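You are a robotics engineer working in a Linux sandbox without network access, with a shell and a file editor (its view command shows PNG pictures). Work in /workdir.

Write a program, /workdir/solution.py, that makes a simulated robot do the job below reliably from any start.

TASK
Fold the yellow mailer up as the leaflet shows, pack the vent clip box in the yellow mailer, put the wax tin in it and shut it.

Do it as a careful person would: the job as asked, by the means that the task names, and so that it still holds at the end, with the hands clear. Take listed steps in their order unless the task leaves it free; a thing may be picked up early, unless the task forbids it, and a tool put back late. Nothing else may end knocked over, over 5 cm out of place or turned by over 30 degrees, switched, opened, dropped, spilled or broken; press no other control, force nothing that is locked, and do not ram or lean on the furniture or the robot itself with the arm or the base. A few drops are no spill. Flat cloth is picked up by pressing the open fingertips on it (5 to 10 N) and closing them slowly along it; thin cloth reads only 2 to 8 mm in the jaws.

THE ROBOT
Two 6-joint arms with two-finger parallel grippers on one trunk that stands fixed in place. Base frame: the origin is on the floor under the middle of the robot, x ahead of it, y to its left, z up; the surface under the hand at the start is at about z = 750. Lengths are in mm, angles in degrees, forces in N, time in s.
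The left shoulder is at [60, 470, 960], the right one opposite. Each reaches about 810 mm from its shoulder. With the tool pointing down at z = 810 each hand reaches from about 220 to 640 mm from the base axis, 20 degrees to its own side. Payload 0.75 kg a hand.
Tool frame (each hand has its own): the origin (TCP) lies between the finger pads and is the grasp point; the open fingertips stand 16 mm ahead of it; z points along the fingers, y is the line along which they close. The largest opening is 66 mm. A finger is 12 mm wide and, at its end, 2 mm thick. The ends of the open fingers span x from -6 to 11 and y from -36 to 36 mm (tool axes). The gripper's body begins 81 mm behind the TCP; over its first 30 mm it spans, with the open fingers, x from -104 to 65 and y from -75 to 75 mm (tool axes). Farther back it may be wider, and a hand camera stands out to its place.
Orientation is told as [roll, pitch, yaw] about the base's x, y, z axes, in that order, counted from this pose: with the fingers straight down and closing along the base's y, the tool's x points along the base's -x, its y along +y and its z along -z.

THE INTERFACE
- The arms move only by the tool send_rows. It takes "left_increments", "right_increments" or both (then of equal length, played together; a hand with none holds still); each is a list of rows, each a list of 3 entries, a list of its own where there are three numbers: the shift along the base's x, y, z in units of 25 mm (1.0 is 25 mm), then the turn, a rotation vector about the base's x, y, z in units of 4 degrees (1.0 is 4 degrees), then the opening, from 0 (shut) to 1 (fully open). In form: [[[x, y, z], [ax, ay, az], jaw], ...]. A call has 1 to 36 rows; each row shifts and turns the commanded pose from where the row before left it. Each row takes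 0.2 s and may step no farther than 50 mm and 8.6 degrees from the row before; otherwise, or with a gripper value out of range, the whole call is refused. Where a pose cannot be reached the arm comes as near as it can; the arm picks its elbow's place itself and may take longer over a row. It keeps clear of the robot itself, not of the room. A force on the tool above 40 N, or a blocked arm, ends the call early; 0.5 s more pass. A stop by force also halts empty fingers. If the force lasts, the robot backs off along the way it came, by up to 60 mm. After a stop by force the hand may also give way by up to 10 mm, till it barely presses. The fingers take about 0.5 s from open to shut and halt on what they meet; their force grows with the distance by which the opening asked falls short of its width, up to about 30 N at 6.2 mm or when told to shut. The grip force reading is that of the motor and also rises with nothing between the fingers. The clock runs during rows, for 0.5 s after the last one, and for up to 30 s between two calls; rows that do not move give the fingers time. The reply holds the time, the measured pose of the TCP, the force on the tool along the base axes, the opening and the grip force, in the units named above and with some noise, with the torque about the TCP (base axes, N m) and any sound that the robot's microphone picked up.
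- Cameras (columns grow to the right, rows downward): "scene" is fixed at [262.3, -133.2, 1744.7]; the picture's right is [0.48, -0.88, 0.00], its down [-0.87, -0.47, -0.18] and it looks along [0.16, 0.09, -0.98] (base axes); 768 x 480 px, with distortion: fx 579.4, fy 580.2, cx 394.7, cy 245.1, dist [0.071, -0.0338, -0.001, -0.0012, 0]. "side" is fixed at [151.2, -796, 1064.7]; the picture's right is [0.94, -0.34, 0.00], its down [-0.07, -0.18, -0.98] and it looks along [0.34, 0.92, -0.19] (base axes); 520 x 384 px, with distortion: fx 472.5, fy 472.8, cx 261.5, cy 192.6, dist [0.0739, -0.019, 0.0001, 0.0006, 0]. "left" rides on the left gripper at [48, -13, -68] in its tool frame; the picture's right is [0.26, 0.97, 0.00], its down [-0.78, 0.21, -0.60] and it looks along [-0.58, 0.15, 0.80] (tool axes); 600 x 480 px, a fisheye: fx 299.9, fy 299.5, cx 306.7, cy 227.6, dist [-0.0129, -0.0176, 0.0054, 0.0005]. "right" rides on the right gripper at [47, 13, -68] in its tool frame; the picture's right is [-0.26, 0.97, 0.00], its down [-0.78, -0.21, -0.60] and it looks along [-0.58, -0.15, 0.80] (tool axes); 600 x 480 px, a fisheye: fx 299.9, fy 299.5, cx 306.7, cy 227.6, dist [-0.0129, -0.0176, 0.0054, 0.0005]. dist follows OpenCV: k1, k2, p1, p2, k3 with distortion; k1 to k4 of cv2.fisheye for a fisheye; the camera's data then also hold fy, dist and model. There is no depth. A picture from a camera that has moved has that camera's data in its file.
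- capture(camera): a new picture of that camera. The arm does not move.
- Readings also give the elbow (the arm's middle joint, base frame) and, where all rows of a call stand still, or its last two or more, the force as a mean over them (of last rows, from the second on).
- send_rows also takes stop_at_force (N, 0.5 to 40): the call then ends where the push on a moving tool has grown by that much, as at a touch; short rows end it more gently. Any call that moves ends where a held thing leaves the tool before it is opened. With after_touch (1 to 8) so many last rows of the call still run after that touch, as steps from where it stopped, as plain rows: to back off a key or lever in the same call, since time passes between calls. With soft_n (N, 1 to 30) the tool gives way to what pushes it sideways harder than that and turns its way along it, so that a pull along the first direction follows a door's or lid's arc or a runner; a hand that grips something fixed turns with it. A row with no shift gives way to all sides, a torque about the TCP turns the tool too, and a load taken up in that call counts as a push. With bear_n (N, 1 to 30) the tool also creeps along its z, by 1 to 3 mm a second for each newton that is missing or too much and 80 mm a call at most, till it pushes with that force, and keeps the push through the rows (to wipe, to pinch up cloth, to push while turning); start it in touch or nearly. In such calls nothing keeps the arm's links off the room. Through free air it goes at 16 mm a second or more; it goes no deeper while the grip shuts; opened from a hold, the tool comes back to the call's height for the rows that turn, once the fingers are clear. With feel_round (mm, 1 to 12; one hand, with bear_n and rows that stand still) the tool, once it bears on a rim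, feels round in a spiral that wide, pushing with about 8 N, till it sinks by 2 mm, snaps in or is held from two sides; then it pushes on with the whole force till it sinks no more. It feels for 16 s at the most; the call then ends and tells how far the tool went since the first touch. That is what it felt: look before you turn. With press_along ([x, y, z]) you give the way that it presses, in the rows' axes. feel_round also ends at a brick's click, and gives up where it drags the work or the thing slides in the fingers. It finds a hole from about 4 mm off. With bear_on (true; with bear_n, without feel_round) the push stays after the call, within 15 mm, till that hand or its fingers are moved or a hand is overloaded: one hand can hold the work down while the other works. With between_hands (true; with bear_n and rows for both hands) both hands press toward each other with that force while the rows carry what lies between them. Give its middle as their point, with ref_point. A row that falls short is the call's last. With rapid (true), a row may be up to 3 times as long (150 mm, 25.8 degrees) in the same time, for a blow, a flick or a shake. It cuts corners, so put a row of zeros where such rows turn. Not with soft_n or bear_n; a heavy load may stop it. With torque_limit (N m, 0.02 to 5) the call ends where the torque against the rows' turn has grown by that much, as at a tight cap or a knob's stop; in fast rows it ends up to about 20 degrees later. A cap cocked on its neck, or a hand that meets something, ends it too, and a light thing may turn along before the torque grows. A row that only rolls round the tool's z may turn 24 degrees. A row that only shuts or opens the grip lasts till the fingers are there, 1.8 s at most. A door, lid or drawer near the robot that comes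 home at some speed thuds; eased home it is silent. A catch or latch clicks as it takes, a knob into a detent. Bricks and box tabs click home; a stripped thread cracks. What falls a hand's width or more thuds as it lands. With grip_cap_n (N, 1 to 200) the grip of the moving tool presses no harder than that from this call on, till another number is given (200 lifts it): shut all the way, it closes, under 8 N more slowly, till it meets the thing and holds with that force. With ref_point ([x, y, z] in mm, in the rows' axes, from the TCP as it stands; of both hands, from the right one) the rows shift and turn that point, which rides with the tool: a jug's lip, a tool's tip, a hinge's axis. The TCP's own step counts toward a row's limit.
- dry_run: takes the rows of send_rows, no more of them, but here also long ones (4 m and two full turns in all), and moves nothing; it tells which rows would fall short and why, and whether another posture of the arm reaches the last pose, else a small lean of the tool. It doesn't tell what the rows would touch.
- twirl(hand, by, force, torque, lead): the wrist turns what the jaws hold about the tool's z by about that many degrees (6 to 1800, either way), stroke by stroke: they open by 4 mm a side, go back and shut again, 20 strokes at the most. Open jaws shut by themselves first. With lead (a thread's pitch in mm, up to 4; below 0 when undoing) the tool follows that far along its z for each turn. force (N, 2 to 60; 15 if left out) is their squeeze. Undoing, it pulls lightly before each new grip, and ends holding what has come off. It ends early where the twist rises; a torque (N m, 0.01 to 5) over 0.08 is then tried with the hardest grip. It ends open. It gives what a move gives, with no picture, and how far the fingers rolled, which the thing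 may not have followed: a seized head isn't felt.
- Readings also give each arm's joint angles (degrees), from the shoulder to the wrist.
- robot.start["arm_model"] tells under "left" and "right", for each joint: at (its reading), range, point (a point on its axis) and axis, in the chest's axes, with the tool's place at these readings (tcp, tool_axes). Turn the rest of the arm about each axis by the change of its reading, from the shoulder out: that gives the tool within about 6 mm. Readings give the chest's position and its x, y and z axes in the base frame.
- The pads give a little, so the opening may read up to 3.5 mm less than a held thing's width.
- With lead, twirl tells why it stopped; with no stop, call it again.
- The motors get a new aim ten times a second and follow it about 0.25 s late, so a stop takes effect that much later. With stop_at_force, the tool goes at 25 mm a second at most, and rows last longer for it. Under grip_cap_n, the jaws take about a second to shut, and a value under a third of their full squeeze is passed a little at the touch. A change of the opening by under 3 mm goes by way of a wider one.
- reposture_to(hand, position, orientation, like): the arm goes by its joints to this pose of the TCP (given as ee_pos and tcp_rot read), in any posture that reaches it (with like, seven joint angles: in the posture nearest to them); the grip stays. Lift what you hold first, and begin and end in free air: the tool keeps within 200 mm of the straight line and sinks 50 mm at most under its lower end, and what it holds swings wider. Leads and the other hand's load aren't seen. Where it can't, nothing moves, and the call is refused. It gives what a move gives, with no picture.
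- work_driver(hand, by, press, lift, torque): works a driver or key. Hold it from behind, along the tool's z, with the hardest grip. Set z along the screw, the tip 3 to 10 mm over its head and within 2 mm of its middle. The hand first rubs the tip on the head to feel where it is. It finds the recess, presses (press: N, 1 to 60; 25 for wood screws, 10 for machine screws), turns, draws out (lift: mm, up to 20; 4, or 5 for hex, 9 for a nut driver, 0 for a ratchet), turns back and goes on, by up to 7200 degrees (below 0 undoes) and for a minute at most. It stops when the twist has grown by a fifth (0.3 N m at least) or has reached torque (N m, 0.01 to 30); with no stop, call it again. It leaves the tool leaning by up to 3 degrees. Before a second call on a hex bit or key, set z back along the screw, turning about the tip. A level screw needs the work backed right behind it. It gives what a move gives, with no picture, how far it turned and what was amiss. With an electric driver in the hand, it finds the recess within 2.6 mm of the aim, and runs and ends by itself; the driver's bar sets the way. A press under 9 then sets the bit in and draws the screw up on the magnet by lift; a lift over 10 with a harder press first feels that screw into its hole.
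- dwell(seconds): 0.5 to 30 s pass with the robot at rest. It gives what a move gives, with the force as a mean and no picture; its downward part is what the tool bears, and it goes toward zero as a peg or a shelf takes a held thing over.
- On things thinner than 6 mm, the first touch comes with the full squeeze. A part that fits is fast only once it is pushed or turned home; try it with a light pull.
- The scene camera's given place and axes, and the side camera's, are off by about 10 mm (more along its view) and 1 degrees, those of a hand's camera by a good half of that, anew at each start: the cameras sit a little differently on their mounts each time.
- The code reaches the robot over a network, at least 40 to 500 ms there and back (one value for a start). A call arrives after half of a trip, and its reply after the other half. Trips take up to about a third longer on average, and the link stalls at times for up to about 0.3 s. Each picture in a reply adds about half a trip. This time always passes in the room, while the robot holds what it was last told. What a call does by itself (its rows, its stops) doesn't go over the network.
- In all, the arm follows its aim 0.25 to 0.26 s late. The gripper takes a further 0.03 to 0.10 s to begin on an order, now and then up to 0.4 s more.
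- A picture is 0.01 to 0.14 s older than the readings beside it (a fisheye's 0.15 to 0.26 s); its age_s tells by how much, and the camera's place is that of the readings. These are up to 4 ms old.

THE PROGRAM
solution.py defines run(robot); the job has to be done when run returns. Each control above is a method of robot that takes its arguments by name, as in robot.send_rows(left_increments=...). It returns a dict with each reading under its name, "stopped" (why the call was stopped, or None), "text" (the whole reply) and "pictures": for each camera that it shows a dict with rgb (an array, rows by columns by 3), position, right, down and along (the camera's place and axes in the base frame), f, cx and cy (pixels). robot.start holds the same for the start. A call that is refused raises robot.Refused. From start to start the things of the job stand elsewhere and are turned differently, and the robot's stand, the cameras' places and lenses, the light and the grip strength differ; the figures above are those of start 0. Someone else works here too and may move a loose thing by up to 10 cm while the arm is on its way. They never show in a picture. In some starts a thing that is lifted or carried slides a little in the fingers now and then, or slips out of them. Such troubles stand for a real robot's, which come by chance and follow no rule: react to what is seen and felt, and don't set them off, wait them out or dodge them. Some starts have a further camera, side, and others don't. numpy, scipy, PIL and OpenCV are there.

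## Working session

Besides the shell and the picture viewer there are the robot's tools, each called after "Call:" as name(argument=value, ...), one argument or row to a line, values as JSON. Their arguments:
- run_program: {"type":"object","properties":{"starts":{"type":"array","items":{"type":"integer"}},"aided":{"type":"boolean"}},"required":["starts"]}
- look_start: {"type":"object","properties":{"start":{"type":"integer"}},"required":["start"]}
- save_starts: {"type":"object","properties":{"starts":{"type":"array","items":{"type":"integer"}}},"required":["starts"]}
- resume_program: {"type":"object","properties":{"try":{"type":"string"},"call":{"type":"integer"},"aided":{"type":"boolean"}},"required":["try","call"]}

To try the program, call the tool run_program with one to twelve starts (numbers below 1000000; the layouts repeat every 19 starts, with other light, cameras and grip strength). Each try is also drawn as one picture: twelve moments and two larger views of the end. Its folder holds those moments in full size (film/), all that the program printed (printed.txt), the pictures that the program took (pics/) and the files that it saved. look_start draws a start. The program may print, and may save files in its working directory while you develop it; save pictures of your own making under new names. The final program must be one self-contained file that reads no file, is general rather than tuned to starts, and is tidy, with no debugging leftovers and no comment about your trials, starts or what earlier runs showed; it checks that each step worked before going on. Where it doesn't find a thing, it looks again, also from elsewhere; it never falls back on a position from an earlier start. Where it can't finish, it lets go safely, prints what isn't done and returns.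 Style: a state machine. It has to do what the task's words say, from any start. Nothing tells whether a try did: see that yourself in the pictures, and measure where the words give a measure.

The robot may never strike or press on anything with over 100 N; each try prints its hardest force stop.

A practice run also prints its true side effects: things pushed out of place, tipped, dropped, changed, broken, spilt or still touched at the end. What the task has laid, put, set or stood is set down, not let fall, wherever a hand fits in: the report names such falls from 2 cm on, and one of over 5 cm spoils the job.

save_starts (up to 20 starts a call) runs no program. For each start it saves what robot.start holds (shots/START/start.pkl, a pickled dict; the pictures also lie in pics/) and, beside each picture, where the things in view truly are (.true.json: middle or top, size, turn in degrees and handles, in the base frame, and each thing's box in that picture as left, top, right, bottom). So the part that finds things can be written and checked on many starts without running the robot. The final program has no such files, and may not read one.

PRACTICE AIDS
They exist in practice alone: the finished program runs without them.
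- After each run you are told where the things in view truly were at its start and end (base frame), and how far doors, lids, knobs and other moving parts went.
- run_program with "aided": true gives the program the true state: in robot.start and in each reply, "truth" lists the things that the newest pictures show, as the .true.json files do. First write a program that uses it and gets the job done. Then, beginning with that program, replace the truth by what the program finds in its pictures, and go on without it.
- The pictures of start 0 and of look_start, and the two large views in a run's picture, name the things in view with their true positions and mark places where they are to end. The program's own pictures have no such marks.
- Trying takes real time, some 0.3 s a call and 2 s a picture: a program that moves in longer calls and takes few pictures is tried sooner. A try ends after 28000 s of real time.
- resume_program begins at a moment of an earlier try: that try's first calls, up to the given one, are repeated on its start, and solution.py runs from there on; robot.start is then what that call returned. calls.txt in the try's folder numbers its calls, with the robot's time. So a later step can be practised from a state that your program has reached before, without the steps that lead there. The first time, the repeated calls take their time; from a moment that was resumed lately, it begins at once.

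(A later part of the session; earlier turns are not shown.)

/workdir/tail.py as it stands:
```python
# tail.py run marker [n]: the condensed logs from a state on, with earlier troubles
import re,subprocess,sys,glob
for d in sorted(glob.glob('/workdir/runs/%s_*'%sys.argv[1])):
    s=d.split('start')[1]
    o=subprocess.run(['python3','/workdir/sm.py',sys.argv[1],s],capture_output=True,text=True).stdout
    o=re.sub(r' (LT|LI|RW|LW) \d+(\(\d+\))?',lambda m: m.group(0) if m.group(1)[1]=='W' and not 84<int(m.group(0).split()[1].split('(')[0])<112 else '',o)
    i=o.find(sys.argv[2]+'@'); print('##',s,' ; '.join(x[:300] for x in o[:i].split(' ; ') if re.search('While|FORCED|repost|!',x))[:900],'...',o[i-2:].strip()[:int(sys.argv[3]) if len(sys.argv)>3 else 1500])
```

Call:
run_program(
  starts=[115,116,122,123,125],
  aided=true,
)

```text
start 115: the program ran to its end; ended at 1300 s after 576 calls; force stops 0; side effects: none; picture: runs/065_start115/film.png
truly, at the start (base frame, mm): yellow mailer middle [353.0, 0.0, 751.0], turned -69.0 degrees; vent clip box middle [478.0, 285.0, 758.0], turned -34.0 degrees; yellow mailer inside top [357.0, 1.0, 753.0], turned -69.0 degrees; wax tin middle [531.0, -134.0, 758.0], turned -68.0 degrees; yellow mailer right front ear middle [322.0, -130.0, 751.0], turned to -0.0 degrees (shut 90.0, open 0.0); yellow mailer right outer wall middle [396.0, -115.0, 751.0], turned to -0.0 degrees (shut 90.0, open 0.0); yellow mailer right wall top middle [408.0, -146.0, 751.0], turned to -0.0 degrees (shut 90.0, open 0.0); yellow mailer front wall middle [282.0, -27.0, 751.0], turned to 0.0 degrees (shut 90.0, open 0.0); yellow mailer right inner wall middle [419.0, -176.0, 751.0], turned to -0.0 degrees (shut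 90.0, open 0.0); yellow mailer right back ear middle [461.0, -77.0, 751.0], turned to 0.0 degrees (shut 90.0, open 0.0); yellow mailer back wall middle [424.0, 26.0, 751.0], turned to -0.0 degrees (shut 90.0, open 0.0); yellow mailer left front ear middle [245.0, 76.0, 751.0], turned to -0.0 degrees (shut 90.0, open 0.0); yellow mailer right lid wing middle [530.0, -44.0, 751.0], turned to 0.0 degrees (shut 90.0, open 0.0); yellow mailer left back ear middle [384.0, 129.0, 751.0], turned to 0.0 degrees (shut 90.0, open 0.0); yellow mailer left inner wall middle [287.0, 175.0, 751.0], turned to -0.0 degrees (shut 90.0, open 0.0); yellow mailer left wall top middle [298.0, 146.0, 751.0], turned to -0.0 degrees (shut 90.0, open 0.0)
truly, at the end (base frame, mm): yellow mailer middle [350.0, 0.0, 752.0], turned -101.0 degrees; vent clip box middle [363.0, 43.0, 761.0], turned -16.0 degrees; yellow mailer inside top [354.0, -1.0, 753.0], turned -101.0 degrees; wax tin middle [349.0, -31.0, 761.0], turned -91.0 degrees; yellow mailer right lid wing middle [366.0, -85.0, 857.0], turned to 94.9 degrees (shut 90.0, open 0.0); yellow mailer right wall top middle [333.0, -89.0, 811.0], turned to 75.3 degrees (shut 90.0, open 0.0); yellow mailer left lid wing middle [398.0, 77.0, 857.0], turned to 81.5 degrees (shut 90.0, open 0.0); yellow mailer left wall top middle [367.0, 88.0, 810.0], turned to 95.0 degrees (shut 90.0, open 0.0); yellow mailer left front ear middle [339.0, 94.0, 781.0], turned to 89.3 degrees (shut 90.0, open 0.0); yellow mailer right outer wall middle [332.0, -92.0, 781.0], turned to 89.7 degrees (shut 90.0, open 0.0); yellow mailer right back ear middle [360.0, -94.0, 780.0], turned to 89.4 degrees (shut 90.0, open 0.0); yellow mailer right inner wall middle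 [333.0, -85.0, 784.0], turned to 103.7 degrees (shut 90.0, open 0.0); yellow mailer left outer wall middle [368.0, 92.0, 781.0], turned to 89.5 degrees (shut 90.0, open 0.0); yellow mailer left inner wall middle [367.0, 85.0, 781.0], turned to 84.3 degrees (shut 90.0, open 0.0); yellow mailer right front ear middle [304.0, -83.0, 781.0], turned to 89.4 degrees (shut 90.0, open 0.0); yellow mailer left back ear middle [394.0, 83.0, 780.0], turned to 89.3 degrees (shut 90.0, open 0.0)
truly, parts that move: yellow mailer right front ear turns from 90 (shut) to 0 (open) degrees: -0 at the start, -12.9 to 146.2 on the way, 89.4 at the end; yellow mailer right outer wall turns from 90 (shut) to 0 (open) degrees: -0 at the start, -0.1 to 90.5 on the way, 89.7 at the end; yellow mailer right wall top turns from 90 (shut) to 0 (open) degrees: -0 at the start, -0.8 to 80.7 on the way, 75.3 at the end; yellow mailer front wall turns from 90 (shut) to 0 (open) degrees: 0 at the start, 0 to 142.7 on the way, 84.9 at the end; yellow mailer right inner wall turns from 90 (shut) to 0 (open) degrees: -0 at the start, -0 to 108.4 on the way, 103.7 at the end; yellow mailer right back ear turns from 90 (shut) to 0 (open) degrees: 0 at the start, -5.4 to 141.8 on the way, 89.4 at the end; yellow mailer back wall turns from 90 (shut) to 0 (open) degrees: -0 at the start, -0 to 138.3 on the way, 87.4 at the end; yellow mailer left front ear turns from 90 (shut) to 0 (open) degrees: -0 at the start, -12.9 to 153.1 on the way, 89.3 at the end

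start 116: the program ran to its end; ended at 1247 s after 552 calls; force stops 0; side effects: none; picture: runs/065_start116/film.png
truly, at the start (base frame, mm): yellow mailer middle [349.0, 65.0, 751.0], turned -106.0 degrees; vent clip box middle [538.0, 235.0, 758.0], turned 8.0 degrees; yellow mailer inside top [353.0, 64.0, 753.0], turned -106.0 degrees; wax tin middle [555.0, -213.0, 758.0], turned -40.0 degrees; yellow mailer left outer wall middle [382.0, 183.0, 751.0], turned to -0.0 degrees (shut 90.0, open 0.0); yellow mailer left wall top middle [391.0, 215.0, 751.0], turned to -0.0 degrees (shut 90.0, open 0.0); yellow mailer left inner wall middle [400.0, 245.0, 751.0], turned to -0.0 degrees (shut 90.0, open 0.0); yellow mailer left front ear middle [307.0, 191.0, 751.0], turned to -0.0 degrees (shut 90.0, open 0.0); yellow mailer left back ear middle [451.0, 150.0, 751.0], turned to 0.0 degrees (shut 90.0, open 0.0); yellow mailer front wall middle [276.0, 85.0, 751.0], turned to 0.0 degrees (shut 90.0, open 0.0); yellow mailer back wall middle [422.0, 44.0, 751.0], turned to -0.0 degrees (shut 90.0, open 0.0); yellow mailer left lid wing middle [521.0, 123.0, 751.0], turned to 0.0 degrees (shut 90.0, open 0.0); yellow mailer lid middle [494.0, 24.0, 751.0], turned to -0.0 degrees (shut 90.0, open 0.0); green cloth middle [308.0, -416.0, 769.0]; pink cloth middle [461.0, -438.0, 764.0]; yellow mailer right front ear middle [247.0, -21.0, 751.0], turned to -0.0 degrees (shut 90.0, open 0.0)
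truly, at the end (base frame, mm): yellow mailer middle [352.0, 30.0, 752.0], turned -102.0 degrees; vent clip box middle [362.0, 69.0, 762.0], turned -8.0 degrees; yellow mailer inside top [356.0, 29.0, 753.0], turned -102.0 degrees; wax tin middle [352.0, 3.0, 761.0], turned -65.0 degrees; yellow mailer right lid wing middle [366.0, -54.0, 856.0], turned to 96.0 degrees (shut 90.0, open 0.0); yellow mailer right wall top middle [334.0, -58.0, 811.0], turned to 77.7 degrees (shut 90.0, open 0.0); yellow mailer left lid wing middle [400.0, 107.0, 856.0], turned to 81.6 degrees (shut 90.0, open 0.0); yellow mailer left wall top middle [370.0, 118.0, 810.0], turned to 95.0 degrees (shut 90.0, open 0.0); yellow mailer left front ear middle [342.0, 124.0, 781.0], turned to 89.3 degrees (shut 90.0, open 0.0); yellow mailer right outer wall middle [333.0, -62.0, 781.0], turned to 89.6 degrees (shut 90.0, open 0.0); yellow mailer right back ear middle [361.0, -64.0, 780.0], turned to 89.4 degrees (shut 90.0, open 0.0); yellow mailer left outer wall middle [371.0, 122.0, 781.0], turned to 89.5 degrees (shut 90.0, open 0.0); yellow mailer right inner wall middle [335.0, -55.0, 783.0], turned to 101.4 degrees (shut 90.0, open 0.0); yellow mailer left inner wall middle [369.0, 115.0, 781.0], turned to 84.3 degrees (shut 90.0, open 0.0); yellow mailer right front ear middle [306.0, -53.0, 781.0], turned to 89.4 degrees (shut 90.0, open 0.0); yellow mailer left back ear middle [397.0, 113.0, 780.0], turned to 89.4 degrees (shut 90.0, open 0.0)
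truly, parts that move: yellow mailer left outer wall turns from 90 (shut) to 0 (open) degrees: -0 at the start, -0.1 to 90.5 on the way, 89.5 at the end; yellow mailer left wall top turns from 90 (shut) to 0 (open) degrees: -0 at the start, -1.4 to 98.3 on the way, 95 at the end; yellow mailer left inner wall turns from 90 (shut) to 0 (open) degrees: -0 at the start, -0 to 103.7 on the way, 84.3 at the end; yellow mailer left front ear turns from 90 (shut) to 0 (open) degrees: -0 at the start, -16.8 to 152.7 on the way, 89.3 at the end; yellow mailer left back ear turns from 90 (shut) to 0 (open) degrees: 0 at the start, -5.4 to 146.7 on the way, 89.4 at the end; yellow mailer front wall turns from 90 (shut) to 0 (open) degrees: 0 at the start, 0 to 144.2 on the way, 84.9 at the end; yellow mailer back wall turns from 90 (shut) to 0 (open) degrees: -0 at the start, -0 to 138.3 on the way, 87.9 at the end; yellow mailer left lid wing turns from 90 (shut) to 0 (open) degrees: 0 at the start, 0 to 166.3 on the way, 81.6 at the end

start 122: the program ran to its end; ended at 1498 s after 608 calls; force stops 0; side effects: none; picture: runs/065_start122/film.png
truly, at the start (base frame, mm): yellow mailer middle [357.0, -109.0, 751.0], turned -96.0 degrees; vent clip box middle [462.0, 168.0, 758.0], turned -141.0 degrees; yellow mailer inside top [361.0, -109.0, 753.0], turned -96.0 degrees; wax tin middle [591.0, -323.0, 758.0], turned -115.0 degrees; yellow mailer left inner wall middle [378.0, 78.0, 751.0], turned to -0.0 degrees (shut 90.0, open 0.0); yellow mailer left wall top middle [375.0, 46.0, 751.0], turned to -0.0 degrees (shut 90.0, open 0.0); yellow mailer left outer wall middle [371.0, 13.0, 751.0], turned to -0.0 degrees (shut 90.0, open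 0.0); yellow mailer left front ear middle [295.0, 9.0, 751.0], turned to -0.0 degrees (shut 90.0, open 0.0); yellow mailer left back ear middle [443.0, -8.0, 751.0], turned to 0.0 degrees (shut 90.0, open 0.0); yellow mailer right inner wall middle [336.0, -296.0, 751.0], turned to -0.0 degrees (shut 90.0, open 0.0); yellow mailer right wall top middle [340.0, -264.0, 751.0], turned to -0.0 degrees (shut 90.0, open 0.0); yellow mailer front wall middle [282.0, -101.0, 751.0], turned to 0.0 degrees (shut 90.0, open 0.0); yellow mailer right back ear middle [419.0, -227.0, 751.0], turned to 0.0 degrees (shut 90.0, open 0.0); yellow mailer left lid wing middle [518.0, -23.0, 751.0], turned to 0.0 degrees (shut 90.0, open 0.0); yellow mailer right outer wall middle [343.0, -231.0, 751.0], turned to -0.0 degrees (shut 90.0, open 0.0); yellow mailer right lid wing middle [495.0, -228.0, 751.0], turned to 0.0 degrees (shut 90.0, open 0.0)
truly, at the end (base frame, mm): yellow mailer middle [376.0, -7.0, 751.0], turned -84.0 degrees; vent clip box middle [378.0, 35.0, 761.0], turned -177.0 degrees; yellow mailer inside top [380.0, -6.0, 753.0], turned -84.0 degrees; wax tin middle [382.0, -31.0, 761.0], turned -110.0 degrees; yellow mailer left lid wing middle [373.0, 75.0, 824.0], turned to 90.6 degrees (shut 90.0, open 0.0); yellow mailer left wall top middle [366.0, 83.0, 810.0], turned to 93.2 degrees (shut 90.0, open 0.0); yellow mailer right wall top middle [386.0, -97.0, 811.0], turned to 76.9 degrees (shut 90.0, open 0.0); yellow mailer right lid wing middle [390.0, -88.0, 824.0], turned to 90.8 degrees (shut 90.0, open 0.0); yellow mailer left outer wall middle [366.0, 86.0, 781.0], turned to 89.5 degrees (shut 90.0, open 0.0); yellow mailer left front ear middle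 [338.0, 80.0, 781.0], turned to 89.3 degrees (shut 90.0, open 0.0); pivot cap middle [315.0, 315.0, 756.0], turned -90.0 degrees; yellow mailer left inner wall middle [367.0, 79.0, 781.0], turned to 86.1 degrees (shut 90.0, open 0.0); yellow mailer right front ear middle [358.0, -100.0, 781.0], turned to 89.4 degrees (shut 90.0, open 0.0); yellow mailer left back ear middle [396.0, 86.0, 781.0], turned to 89.3 degrees (shut 90.0, open 0.0); yellow mailer right outer wall middle [386.0, -100.0, 781.0], turned to 89.6 degrees (shut 90.0, open 0.0); yellow mailer right inner wall middle [385.0, -93.0, 783.0], turned to 102.2 degrees (shut 90.0, open 0.0)
truly, parts that move: yellow mailer left inner wall turns from 90 (shut) to 0 (open) degrees: -0 at the start, -0 to 99.9 on the way, 86.1 at the end; yellow mailer left wall top turns from 90 (shut) to 0 (open) degrees: -0 at the start, -1.4 to 98.8 on the way, 93.2 at the end; yellow mailer left outer wall turns from 90 (shut) to 0 (open) degrees: -0 at the start, -0.1 to 90.6 on the way, 89.5 at the end; yellow mailer left front ear turns from 90 (shut) to 0 (open) degrees: -0 at the start, -17.7 to 149 on the way, 89.3 at the end; yellow mailer left back ear turns from 90 (shut) to 0 (open) degrees: 0 at the start, -5.8 to 147.3 on the way, 89.3 at the end; yellow mailer right inner wall turns from 90 (shut) to 0 (open) degrees: -0 at the start, -0 to 107.1 on the way, 102.2 at the end; yellow mailer right wall top turns from 90 (shut) to 0 (open) degrees: -0 at the start, -0.8 to 83.8 on the way, 76.9 at the end; yellow mailer front wall turns from 90 (shut) to 0 (open) degrees: 0 at the start, 0 to 144.5 on the way, 86.4 at the end

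start 123: the program ran to its end; ended at 901 s after 436 calls; force stops 0; side effects: none; picture: runs/065_start123/film.png
truly, at the start (base frame, mm): yellow mailer middle [367.0, -27.0, 751.0], turned -109.0 degrees; vent clip box middle [343.0, 211.0, 758.0], turned 36.0 degrees; yellow mailer inside top [371.0, -29.0, 753.0], turned -109.0 degrees; wax tin middle [520.0, -273.0, 758.0], turned 160.0 degrees; yellow mailer left front ear middle [333.0, 101.0, 751.0], turned to -0.0 degrees (shut 90.0, open 0.0); yellow mailer right outer wall middle [326.0, -144.0, 751.0], turned to -0.0 degrees (shut 90.0, open 0.0); yellow mailer right wall top middle [315.0, -175.0, 751.0], turned to -0.0 degrees (shut 90.0, open 0.0); yellow mailer right inner wall middle [305.0, -205.0, 751.0], turned to -0.0 degrees (shut 90.0, open 0.0); yellow mailer right front ear middle [260.0, -107.0, 751.0], turned to -0.0 degrees (shut 90.0, open 0.0); yellow mailer left outer wall middle [408.0, 89.0, 751.0], turned to -0.0 degrees (shut 90.0, open 0.0); yellow mailer left wall top middle [418.0, 120.0, 751.0], turned to -0.0 degrees (shut 90.0, open 0.0); yellow mailer right back ear middle [401.0, -156.0, 751.0], turned to 0.0 degrees (shut 90.0, open 0.0); yellow mailer left inner wall middle [429.0, 150.0, 751.0], turned to -0.0 degrees (shut 90.0, open 0.0); yellow mailer front wall middle [296.0, -2.0, 751.0], turned to 0.0 degrees (shut 90.0, open 0.0); yellow mailer back wall middle [439.0, -53.0, 751.0], turned to -0.0 degrees (shut 90.0, open 0.0); yellow mailer left back ear middle [474.0, 52.0, 751.0], turned to 0.0 degrees (shut 90.0, open 0.0)
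truly, at the end (base frame, mm): yellow mailer middle [369.0, -13.0, 751.0], turned -88.0 degrees; vent clip box middle [369.0, 19.0, 761.0], turned 3.0 degrees; yellow mailer inside top [373.0, -13.0, 753.0], turned -88.0 degrees; wax tin middle [375.0, -44.0, 761.0], turned 153.0 degrees; pivot cap middle [315.0, 365.0, 756.0], turned -90.0 degrees; spoiler middle [315.0, 450.0, 758.0], turned -90.0 degrees; green cloth middle [308.0, -516.0, 769.0]; pivot cap middle [380.0, 465.0, 756.0], turned -90.0 degrees; yellow mailer right wall top middle [371.0, -104.0, 811.0], turned to 77.3 degrees (shut 90.0, open 0.0); yellow mailer left wall top middle [366.0, 77.0, 811.0], turned to 80.3 degrees (shut 90.0, open 0.0); orange cloth middle [497.0, 390.0, 757.0]; yellow mailer right front ear middle [345.0, -104.0, 780.0], turned to 89.4 degrees (shut 90.0, open 0.0); yellow mailer right outer wall middle [372.0, -107.0, 781.0], turned to 89.6 degrees (shut 90.0, open 0.0); yellow mailer right inner wall middle [371.0, -100.0, 783.0], turned to 101.8 degrees (shut 90.0, open 0.0); yellow mailer right lid wing middle [376.0, -93.0, 787.0], turned to 95.5 degrees (shut 90.0, open 0.0); yellow mailer right back ear middle [399.0, -103.0, 780.0], turned to 89.4 degrees (shut 90.0, open 0.0)
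truly, parts that move: yellow mailer left front ear turns from 90 (shut) to 0 (open) degrees: -0 at the start, -12.1 to 150.9 on the way, 89.4 at the end; yellow mailer right outer wall turns from 90 (shut) to 0 (open) degrees: -0 at the start, -0.1 to 90.4 on the way, 89.6 at the end; yellow mailer right wall top turns from 90 (shut) to 0 (open) degrees: -0 at the start, -0.8 to 82.6 on the way, 77.3 at the end; yellow mailer right inner wall turns from 90 (shut) to 0 (open) degrees: -0 at the start, -0 to 109.3 on the way, 101.8 at the end; yellow mailer right front ear turns from 90 (shut) to 0 (open) degrees: -0 at the start, -12.1 to 146.2 on the way, 89.4 at the end; yellow mailer left outer wall turns from 90 (shut) to 0 (open) degrees: -0 at the start, -0.1 to 90.6 on the way, 89.6 at the end; yellow mailer left wall top turns from 90 (shut) to 0 (open) degrees: -0 at the start, -1.3 to 96.6 on the way, 80.3 at the end; yellow mailer right back ear turns from 90 (shut) to 0 (open) degrees: 0 at the start, -6.2 to 142.4 on the way, 89.4 at the end

start 125: the program ran to its end; ended at 1222 s after 560 calls; force stops 0; side effects: none; picture: runs/065_start125/film.png
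truly, at the start (base frame, mm): yellow mailer middle [351.0, -79.0, 751.0], turned -87.0 degrees; vent clip box middle [490.0, 162.0, 758.0], turned -86.0 degrees; yellow mailer inside top [355.0, -79.0, 753.0], turned -87.0 degrees; wax tin middle [498.0, -309.0, 758.0], turned -136.0 degrees; yellow mailer right outer wall middle [358.0, -202.0, 751.0], turned to -0.0 degrees (shut 90.0, open 0.0); yellow mailer right wall top middle [360.0, -235.0, 751.0], turned to -0.0 degrees (shut 90.0, open 0.0); yellow mailer right inner wall middle [362.0, -266.0, 751.0], turned to -0.0 degrees (shut 90.0, open 0.0); yellow mailer left inner wall middle [341.0, 109.0, 751.0], turned to -0.0 degrees (shut 90.0, open 0.0); yellow mailer left wall top middle [343.0, 77.0, 751.0], turned to -0.0 degrees (shut 90.0, open 0.0); yellow mailer right back ear middle [432.0, -185.0, 751.0], turned to 0.0 degrees (shut 90.0, open 0.0); yellow mailer right front ear middle [283.0, -193.0, 751.0], turned to -0.0 degrees (shut 90.0, open 0.0); yellow mailer left outer wall middle [345.0, 44.0, 751.0], turned to -0.0 degrees (shut 90.0, open 0.0); yellow mailer left front ear middle [271.0, 27.0, 751.0], turned to -0.0 degrees (shut 90.0, open 0.0); yellow mailer left back ear middle [420.0, 35.0, 751.0], turned to 0.0 degrees (shut 90.0, open 0.0); yellow mailer right lid wing middle [507.0, -174.0, 751.0], turned to 0.0 degrees (shut 90.0, open 0.0); yellow mailer back wall middle [428.0, -75.0, 751.0], turned to -0.0 degrees (shut 90.0, open 0.0)
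truly, at the end (base frame, mm): yellow mailer middle [367.0, 5.0, 752.0], turned -88.0 degrees; vent clip box middle [368.0, 43.0, 761.0], turned 2.0 degrees; yellow mailer inside top [371.0, 6.0, 753.0], turned -88.0 degrees; wax tin middle [371.0, -22.0, 761.0], turned -146.0 degrees; yellow mailer left wall top middle [364.0, 96.0, 810.0], turned to 95.0 degrees (shut 90.0, open 0.0); yellow mailer left lid wing middle [368.0, 86.0, 824.0], turned to 94.9 degrees (shut 90.0, open 0.0); yellow mailer right wall top middle [370.0, -85.0, 811.0], turned to 79.0 degrees (shut 90.0, open 0.0); yellow mailer right lid wing middle [373.0, -75.0, 824.0], turned to 93.7 degrees (shut 90.0, open 0.0); yellow mailer left outer wall middle [364.0, 99.0, 781.0], turned to 89.5 degrees (shut 90.0, open 0.0); yellow mailer left front ear middle [337.0, 95.0, 780.0], turned to 89.4 degrees (shut 90.0, open 0.0); pivot cap middle [315.0, 315.0, 756.0], turned -90.0 degrees; yellow mailer left inner wall middle [364.0, 92.0, 781.0], turned to 84.3 degrees (shut 90.0, open 0.0); yellow mailer left back ear middle [393.0, 96.0, 781.0], turned to 89.3 degrees (shut 90.0, open 0.0); yellow mailer right outer wall middle [370.0, -88.0, 781.0], turned to 89.6 degrees (shut 90.0, open 0.0); yellow mailer right front ear middle [343.0, -85.0, 780.0], turned to 89.4 degrees (shut 90.0, open 0.0); yellow mailer right inner wall middle [370.0, -81.0, 783.0], turned to 100.2 degrees (shut 90.0, open 0.0)
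truly, parts that move: yellow mailer right outer wall turns from 90 (shut) to 0 (open) degrees: -0 at the start, -0 to 90.5 on the way, 89.6 at the end; yellow mailer right wall top turns from 90 (shut) to 0 (open) degrees: -0 at the start, -0.9 to 86.2 on the way, 79 at the end; yellow mailer right inner wall turns from 90 (shut) to 0 (open) degrees: -0 at the start, -0 to 106.9 on the way, 100.2 at the end; yellow mailer left inner wall turns from 90 (shut) to 0 (open) degrees: -0 at the start, -0 to 101.6 on the way, 84.3 at the end; yellow mailer left wall top turns from 90 (shut) to 0 (open) degrees: -0 at the start, -1.4 to 98.9 on the way, 95 at the end; yellow mailer right back ear turns from 90 (shut) to 0 (open) degrees: 0 at the start, -4.2 to 144.3 on the way, 89.3 at the end; yellow mailer right front ear turns from 90 (shut) to 0 (open) degrees: -0 at the start, -15 to 147.9 on the way, 89.4 at the end; yellow mailer left outer wall turns from 90 (shut) to 0 (open) degrees: -0 at the start, -0.2 to 90.5 on the way, 89.5 at the end
```

```bash
cd /workdir && python3 tail.py 065 shl
```

```text
## 115  ... 25shl@362 <squeezed> <slid> |[17 -2 0] FORCED deep hold <hold> <sq open> M[-12 -3 -3] B 85 LID 14 TUCK 79 While shutting the lid: the lid does not go home. ; 26shl@382 |[3 -5 -17] F 84 LID -2 TUCK 78 <squeezed> <slid> |[15 -0 0] F 85 <hold> <raised> M[4 2 3] LID -22 TUCK 59 RT 78 |[21 2 4] F 84 B 86 LID -12 TUCK 64 RT 82(78) <sq open> M[-17 -2 -6] LID 8 TUCK 86 RT 78 While shutting the lid: the lid does not go home. ; 27shl@421 |[7 -1 -10] F 85 LID -2 TUCK 86 RT 82(78) <squeezed> RT 78 <slid> RT 78 |[17 -0 0] F 85 RT 82(78) <hold> RT 78 <raised> LID -36 TUCK 76 RT 77 |[18 2 1] F 85 B 86 LID -21 TUCK 70 RT 82(77) <sq open> M[-15 -3 -4] LID 11 TUCK 88 RT 77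 While shutting the lid: the lid does not go home. ; 28shl@460 |[5 -2 -15] F 85 LID -3 TUCK 88 LW 81 RT 82(77) RI 98(102) <squeezed> RT 77 RI 102 <slid> RT 77 RI 102 |[16 -0 0] F 85 RT 82(77) RI 98(102) <hold> RT 77 <raised> LID -40 TUCK 81 RT 77 |[16 1 1] F 85 B 86 LID -24 TUCK 77 RT 82(77) <sq open> M[-13 -3 -3] B 86 LID 11 TUCK 89 RT 77 RI 103 While shutting the lid: the lid does not go home. ; 29shl@496 |[2 -3 -14] F 85 LID -4 TUCK 89 LW 81 RT 82(76) RI 98(103) <squeezed> RT 76 RI 103 <slid> RT 76 RI 103 |[16 -0 1] F 85 RT 82(76) RI 98(103) <hold> RT 76 <raised> LID -40 TUCK 84 RT 76 |[17 1 1] F 85 B 87 LID -25 TUCK 80 RT 82(76) <sq open> M[-22 -2 -11] LID 9 TUCK 90 LW 73 RT 76 RI 103 While shutting the lid: the lid does not go home. ; 30shl@535 |[0 -3 -16] F 85 LID -3 TUCK 89 LW 79 RT 82(76) RI 98(103) <squeezed> RT 76 R
## 116  ... 23shl@333 <squeezed> <slid> |[18 2 -0] e[2 1 0] FORCED deep hold <hold> M[-2 -1 -0] <sq open> M[-12 -4 -3] LID 11 TUCK 78 While shutting the lid: the lid does not go home. ; 24shl@355 |[7 -2 -15] e[2 1 0] F 84 LID -2 TUCK 76 <squeezed> <slid> |[17 2 0] e[2 1 0] F 84 <hold> M[-2 -1 -0] <raised> TILT[4 -2 0] LID -26 TUCK 56 |[19 6 1] e[2 3 0] F 84 B 87 LID -14 TUCK 60 <sq open> M[-15 -5 -4] LID 11 TUCK 83 While shutting the lid: the lid does not go home. ; 25shl@392 |[11 3 -11] e[2 1 0] F 84 LID -2 TUCK 123 LW 82 <squeezed> <slid> |[18 -0 0] e[2 1 0] F 84 <hold> M[-2 -1 -0] TUCK 82 <raised> LID -34 TUCK 73 |[21 2 2] e[2 2 0] F 84 B 87 LID -22(-18) TUCK 68 <sq open> M[-18 -3 -6] B 86 LID 13 TUCK 86 While shutting the lid: the lid does not go home. ; 26shl@433 |[10 1 -11] e[2 1 0] F 85 LID -2 TUCK 84 LW 81 <squeezed> <slid> |[17 1 -0] e[3 1 0] F 84 <hold> M[-3 -1 -0] <raised> TILT[2 -1 0] LID -37 TUCK 73 |[18 3 1] e[2 2 0] F 85 B 86 LID -20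 TUCK 68 <sq open> M[-12 -3 -4] B 85 LID 13 TUCK 87 While shutting the lid: the lid does not go home. ; 27shl@473 |[4 -0 -13] e[2 1 -0] F 85 LID -3 TUCK 81 LW 77 <squeezed> <slid> |[17 1 0] e[2 1 0] F 85 <hold> M[-2 -1 -0] LW 83 <raised> LID -39 TUCK 76 LW 83 |[18 2 1] e[2 1 0] F 85 B 87 LID -24 TUCK 75 <sq open> M[-25 -3 -12] LID 10 TUCK 87 LW 76 RT 78 While shutting the lid: the lid does not go home. ; 28shl@510 |[4 3 -15] e[2 1 -0] F 85 LID -3 TUCK 87 LW 78 RT 82(78) <squeezed> RT 78 <slid> RT 78 |[18 1 0] e[3 1 -0] F 85 RT 82(78) <hold> M[-
## 122  ... 27shl@431 <squeezed> RT 77 <slid> RT 77 |[17 -0 0] RT 82(77) <hold> RT 77 FORCED shallow tuck <sq open> F 81 LID 71 TUCK 70 RT 77 While shutting the lid: the lid does not go home. ; 28shl@451 |[17 -3 -0] F 83 LID 47 TUCK 59 RT 82(77) <hold> TUCK 47 RT 77 |[16 -4 0] F 83 LID 47 TUCK 56(47) RT 82(77) <raised> M[2 1 1] TILT[3 -2 0] LID -17 TUCK 41 RT 77 |[20 -3 2] F 83 B 85 LID -4 TUCK 44 RT 82(77) <sq open> M[2 0 0] LID 84 TUCK 50 RT 77 <home> F33 M[3 0 0] TUCK 28 RT 77 While shutting the lid: the lid does not go home. ; 29shl@480 |[24 -3 3] F 83 LID 50 TUCK 45 RT 82(77) RI 98(102) RW 118(96) <hold> RT 77 |[23 -4 3] F 83 LID 52 RT 82(77) RW 118(96) <raised> TILT[5 -3 -0] LID -18 TUCK 39 RT 77 |[23 -0 4] F 84 B 87 LID -8(-4) TUCK 41 RT 82(77) RW 114(94) <sq open> LID 70 TUCK 69 LW 127 RT 77 While shutting the lid: the lid does not go home. ; 30shl@510 |[26 -3 4] e[2 0 0] F 84 LID 49 TUCK 44 RT 82(77) RI 98(102) RW 122(94) <hold> TUCK 39 RT 77 |[24 -4 4] F 84 LID 51 RT 82(77) RW 122(94) <raised> M[1 2 -0] TILT[6 -3 0] LID -19 TUCK 39 RT 77 |[24 2 5] e[-0 2 1] TILT[3 -2 0] F 84 B 90(84) LID -14(-5) TUCK 43 RT 82(77) RW 118(92) <sq open> LID 84 TUCK 47 RT 77 <home> F33 TUCK 28 RT 77 While shutting the lid: the lid does not go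 home. ; 31shl@539 |[26 1 5] e[2 -0 0] F 85 LID 51 TUCK 40 RT 82(77) RI 98(102) RW 119(92) <hold> RT 77 |[24 -0 5] F 86 LID 53 RT 82(77) RW 119(92) <raised> TILT[6 -4 -0] LID -19 TUCK 39 RT 77 |[25 6 6] e[0 3 1] TILT[2 -1 -0] F 85 B 87 LID -8 TUCK 40 RT 82(77) 
## 123  ... 25shl@373 <squeezed> <slid> |[15 0 -0] <hold> <sq open> LID 70 TUCK 94 While shutting the lid: FORCED after enter. ; 26shl@395 |[16 -1 -0] LID 38 TUCK 58 LW 78(96) <hold> |[15 -2 -0] LID 39 LW 78(96) <raised> M[3 -2 2] LID -17 TUCK 36 |[20 -4 2] B 85 LID -7 TUCK 48 LW 80(96) <sq open> LID 77 TUCK 88 <squared> F 89 B? 91 LID 92 RT 77 |[21 -3 2] F 89 LID 95 TUCK 89 LW 80(95) RT 82(77) ; 27.retire@435 The mailer is folded, packed and shut. end t901
## 125  ... 26shl@376 <squeezed> <slid> |[15 2 1] <hold> FORCED shallow tuck <sq open> F 82 LID 70 TUCK 70 While shutting the lid: the lid does not go home. ; 27shl@398 |[15 1 0] F 84 LID 46 TUCK 63 <hold> TUCK 48 |[15 1 0] F 83 LID 45 TUCK 61(48) <raised> TILT[5 -3 -0] LID -18 TUCK 44 |[16 4 1] F 84 B 86 LID -7(-3) TUCK 44 <sq open> LID 72 TUCK 69 LW 118 While shutting the lid: the lid does not go home. ; 28shl@429 |[15 2 0] F 84 LID 49 TUCK 38 <hold> |[15 2 0] F 84 LID 48 TUCK 36(41) <raised> TILT[5 -3 0] LID -22 TUCK 41 |[15 4 1] F 84 B 87 LID -9 TUCK 41 <sq open> LID 72 TUCK 69 LW 120 While shutting the lid: the lid does not go home. ; 29shl@459 |[15 3 -0] e[2 0 -0] F 85 LID 47 TUCK 39 <hold> |[14 3 -0] F 85 LID 48 <raised> TILT[5 -3 0] LID -21 TUCK 40 |[15 7 0] TILT[3 -2 0] F 85 B 87 LID -8 TUCK 40 <sq open> LID 84 TUCK 46 <home> F31 TUCK 31 While shutting the lid: the lid does not go home. ; 30shl@492 |[15 5 -0] e[2 -0 -0] F 87 LID 49 TUCK 55 <hold> M[-2 0 0] TUCK 44 |[14 6 0] F 87 LID 50 TUCK 53(44) <raised> TILT[6 -4 -0] LID -22 TUCK 44 |[15 10 0] e[1 2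 0] TILT[3 -2 0] F 87 B 88 LID -8 TUCK 44 <sq open> LID 86 TUCK 44 <home> F30 TUCK 28 While shutting the lid: the lid does not go home. ; 31shl@525 |[17 9 1] e[2 -0 -0] F 87 LID 50 TUCK 49 <hold> TUCK 39 |[16 10 1] F 88 LID 51 TUCK 49(39) <raised> TILT[4 -3 -0] LID -24 TUCK 39 |[17 12 1] e[1 2 0] TILT[2 -1 -0] F 88 B 88 LID -9 TUCK 39 <sq open> LID 85 TUCK 45 While shutting the lid: the lid does not go home. Not done: shutting the 
```

```bash
cd /workdir && ls runs | tail -5 && for d in runs/05[6-9]_* runs/06[02345]_*; do grep -E "^   sq open|FORCED (shallow|deep|half)" $d/log.txt 2>/dev/null | head -1 | grep -o "LID?* [-0-9]* TUCK?* [-0-9]*"; done | sort | uniq -c | tr '\n' ';'; echo; sed -n '/def crease_tuck/,$p' prog/72_folds.py; sed -n '/def fold_tuck/,/def retire/p' prog/80_job.py
```

```text
065_start115
065_start116
065_start122
065_start123
065_start125
      1 LID 56 TUCK 99;      1 LID 62 TUCK 98;      1 LID 64 TUCK 100;      1 LID 64 TUCK 101;      1 LID 64 TUCK 98;      2 LID 64 TUCK 99;      1 LID 65 TUCK 100;      1 LID 65 TUCK 98;      9 LID 65 TUCK 99;      2 LID 66 TUCK 98;      1 LID 66 TUCK 99;      1 LID 67 TUCK 98;      1 LID 70 TUCK 94;      1 LID 75 TUCK 36;
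    def crease_tuck(self, arm):
        """From the hold on the lid: take the tuck and turn it about its crease."""
        body, path = self.body, self.path
        body.move(path(arm).to(push=NO_PUSH, rows=2).to(gap=14, rows=2).to(with_tuck(0, 0), speed=8), within=1.5)
        self.pinch(arm, 'tuck')
        self.expect({'tuck': 48})
        self.expect({'lid': 0}, 3)
        bend = [with_tuck(7, tuck) for tuck in (10, 25, 40, 55, 70, 85)]
        body.send(path(arm).to(push=(0, 0, -8), rows=3).wait(1).through(bend, push=(2, 0, -10), speed=6).wait(2))
        self.see('tuck', a=arm)
        body.dwell(CREASE_TIME / 2)
        release = [with_tuck(5, tuck) for tuck in (70, 52)]
        body.send(path(arm).through(release, push=(0, 0, -3), speed=8).to(gap=24, push=NO_PUSH, rows=3))
        del self.holding[arm.hand]
        body.move(path(arm).to(backed(with_tuck(5, 52), 55), speed=12).by((0, -110, 10)))

    def hold_box(self, arm):
        """Hold the mailer down by the top of the side next to this hand, with the fingertips out of the wing's way."""
        place, way = ON_SIDE, self.path(arm).swing(moved((0, -40, 40), ON_SIDE), gap=50)
        for _ in range(3):
            self.body.move(way.to(lifted(place, 10), push=NO_PUSH, speed=15), within=1.5)
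            self.press(arm, place, 22)
            self.see('hold', a=arm)
            way = self.path(arm)
            miss = (ON_SIDE - way.reached)[:3, 3]
            if miss[2] > 5:
                break
            if abs(miss[1]) < 2.5:
                return
            place = moved((0, 0.7 * miss[1], 0), place)
            way.to(way.reached, push=NO_PUSH, rows=2).by((0, 0, 8), speed=4)
        raise Trouble('the fingers missed the side')

    def raise_lid(self, arm):
        """Get under the tuck from the side and push it up, which bends the lid and the tuck back for a new try."""
        body, path = self.body, self.path

        def under(angle):
            return poking((HALF_DEPTH - 98 * sin(angle), -62, WALL + 98 * cos(angle)), 66, 0)

        first = min(81, self.angles['lid'] + 45)
        entry = under(first)
        body.move(path(arm).swing(moved((0, -70, 15), entry), gap=0).to(moved((0, -42, 0), entry)), within=2)
        self.expect({'lid': 2, 'tuck': 48}, 12, {'lid': self.angles['lid'], 'tuck': 60})
        self.expect({'back': 84}, 6)
        body.send(path(arm).to(entry, speed=8).through(map(under, np.linspace(first, -22, 10)), speed=8).wait(2))
        self.see('raised', a=arm)
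        body.dwell(CREASE_TIME)
        body.move(path(arm).through(map(under, range(-10, 51, 10)), speed=12).by((0, -70, 10)))

    def enter_tuck(self, arm):
        """Squeeze the tuck toward the lid and bring both down, so that the tuck enters behind the front wall."""
        body, path, angles = self.body, self.path, self.angles
        first = np.array([angles['lid'] + (angles['back'] - 90) * 1.6, min(angles['tuck'], 54)])
        last = np.array([np.clip(first[0], 24, 46), 107 + 0.7 * (angles['front'] - 80)])
        place, gap = on_corner(*first, 12)
        near = moved(-8 * inward('tuck', {'back': 90, 'lid': first[0], 'tuck': first[1]}), place)
        body.move(path(arm).swing(moved((-20, -110, 45), near), gap=gap).to(moved((-6, 0, 36), near))
                  .to(near, speed=12), within=1.5)
        self.holding[arm.hand] = 'press'
        self.expect({'lid': 35, 'tuck': 65}, 25, {'lid': 63, 'tuck': 100}, {'lid': 0, 'tuck': 80})
        self.expect({'back': 90}, 3)
        fold = path(arm)
        for t in np.linspace(0, 1, 7):
            lid, tuck = first + (last - first) * (t ** 1.5, t)
            place, gap = on_corner(lid, tuck, np.clip((105 - lid - tuck) / 3, 0, 6))
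            fold.to(place, gap=gap, push=(0, 0, -4 * min(1, 3 * t)), speed=3.5)
        fold.wait(3)
        for lid, tuck in [(lid, last[1]) for lid in np.linspace(last[0], 58, 4)[1:]] + [(66, last[1] - 3)]:
            place, gap = on_corner(lid, tuck)
            fold.to(place, gap=gap, push=(0, 0, -3), speed=4).wait(3 if lid >= 58 else 0)
        body.send(fold.to(lid_hand(on_top(68), 20, -27.7), gap=54, rows=4).wait(1))
        self.see('sq open', a=arm)

    def press_lid(self, arm):
        """Press the lid home, and then the front wall against the tuck."""
        body, path = self.body, self.path
        if arm.hand not in self.holding:
            over = lid_hand(on_top(62), 12, -31.7)
            body.move(path(arm).swing(moved((0, -110, 40), over), gap=62).to(over), within=1.5)
            self.holding[arm.hand] = 'press'
        home = path(arm)
        for lid, lean in ((74, 12), (80, 10), (86, 10), (91, 12)):
            home.to(lid_hand(on_top(lid), lean, -31.7), gap=62, push=(0, 0, -3 - (lid - 60) / 4), speed=4)
        self.expect({'lid': 90, 'tuck': 88}, 25, {'lid': 81, 'tuck': 92}, {'lid': 50, 'tuck': 50})
        self.expect({'back': 90}, 3)
        self.expect({'front': 86}, 6)
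        body.send(home.wait(2))
        self.see('home', a=arm)
        if arm.tool[2, 3] > arm.aim[2, 3] + 3:
            raise Trouble('the lid does not go home')
        body.send(path(arm).to(lid_hand(on_top(91), 19, -30.7), gap=60, speed=4)
                  .to(lid_hand(on_top(91), 19, -17.7), gap=34, rows=6).wait(2))
        self.see('squared', a=arm)
        body.dwell(CREASE_TIME)
        body.send(path(arm).to(lid_hand(on_top(91), 19, -24.7), gap=48, rows=3))
    def fold_tuck(self):
        if self.angles['tuck'] > 35:
            return 'shut_lid'
        self.keep_in_place(15)
        self.hold_lid(self.right)
        self.crease_tuck(self.right)
        self.rest(self.right)
        self.look()
        return 'fold_tuck'

    def lid_angle(self):
        return self.angles['lid'] + self.angles['back'] - 90

    def is_shut(self):
        return self.angles['lid'] > 85.5 and self.lid_angle() > 83 and self.angles['front'] > 84

    def shut_lid(self):
        if self.is_shut():
            return 'retire'
        self.keep_in_place(15)
        self.hold_box(self.left)
        if self.lid_angle() > 10:
            self.expect({'lid': self.angles['lid']})
            self.look()
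        if self.lid_angle() < 60:       # only from here on can the tuck be behind the front wall
            if self.lid_angle() > 28 or self.angles['tuck'] > 66:
                self.raise_lid(self.right)
                self.rest(self.right)
                self.look()
            self.enter_tuck(self.right)
        self.press_lid(self.right)
        self.let_go(*self.arms, place=LID_VIEW)
        self.look()
        return 'retire' if self.is_shut() else 'shut_lid'

    def retire(self):
```

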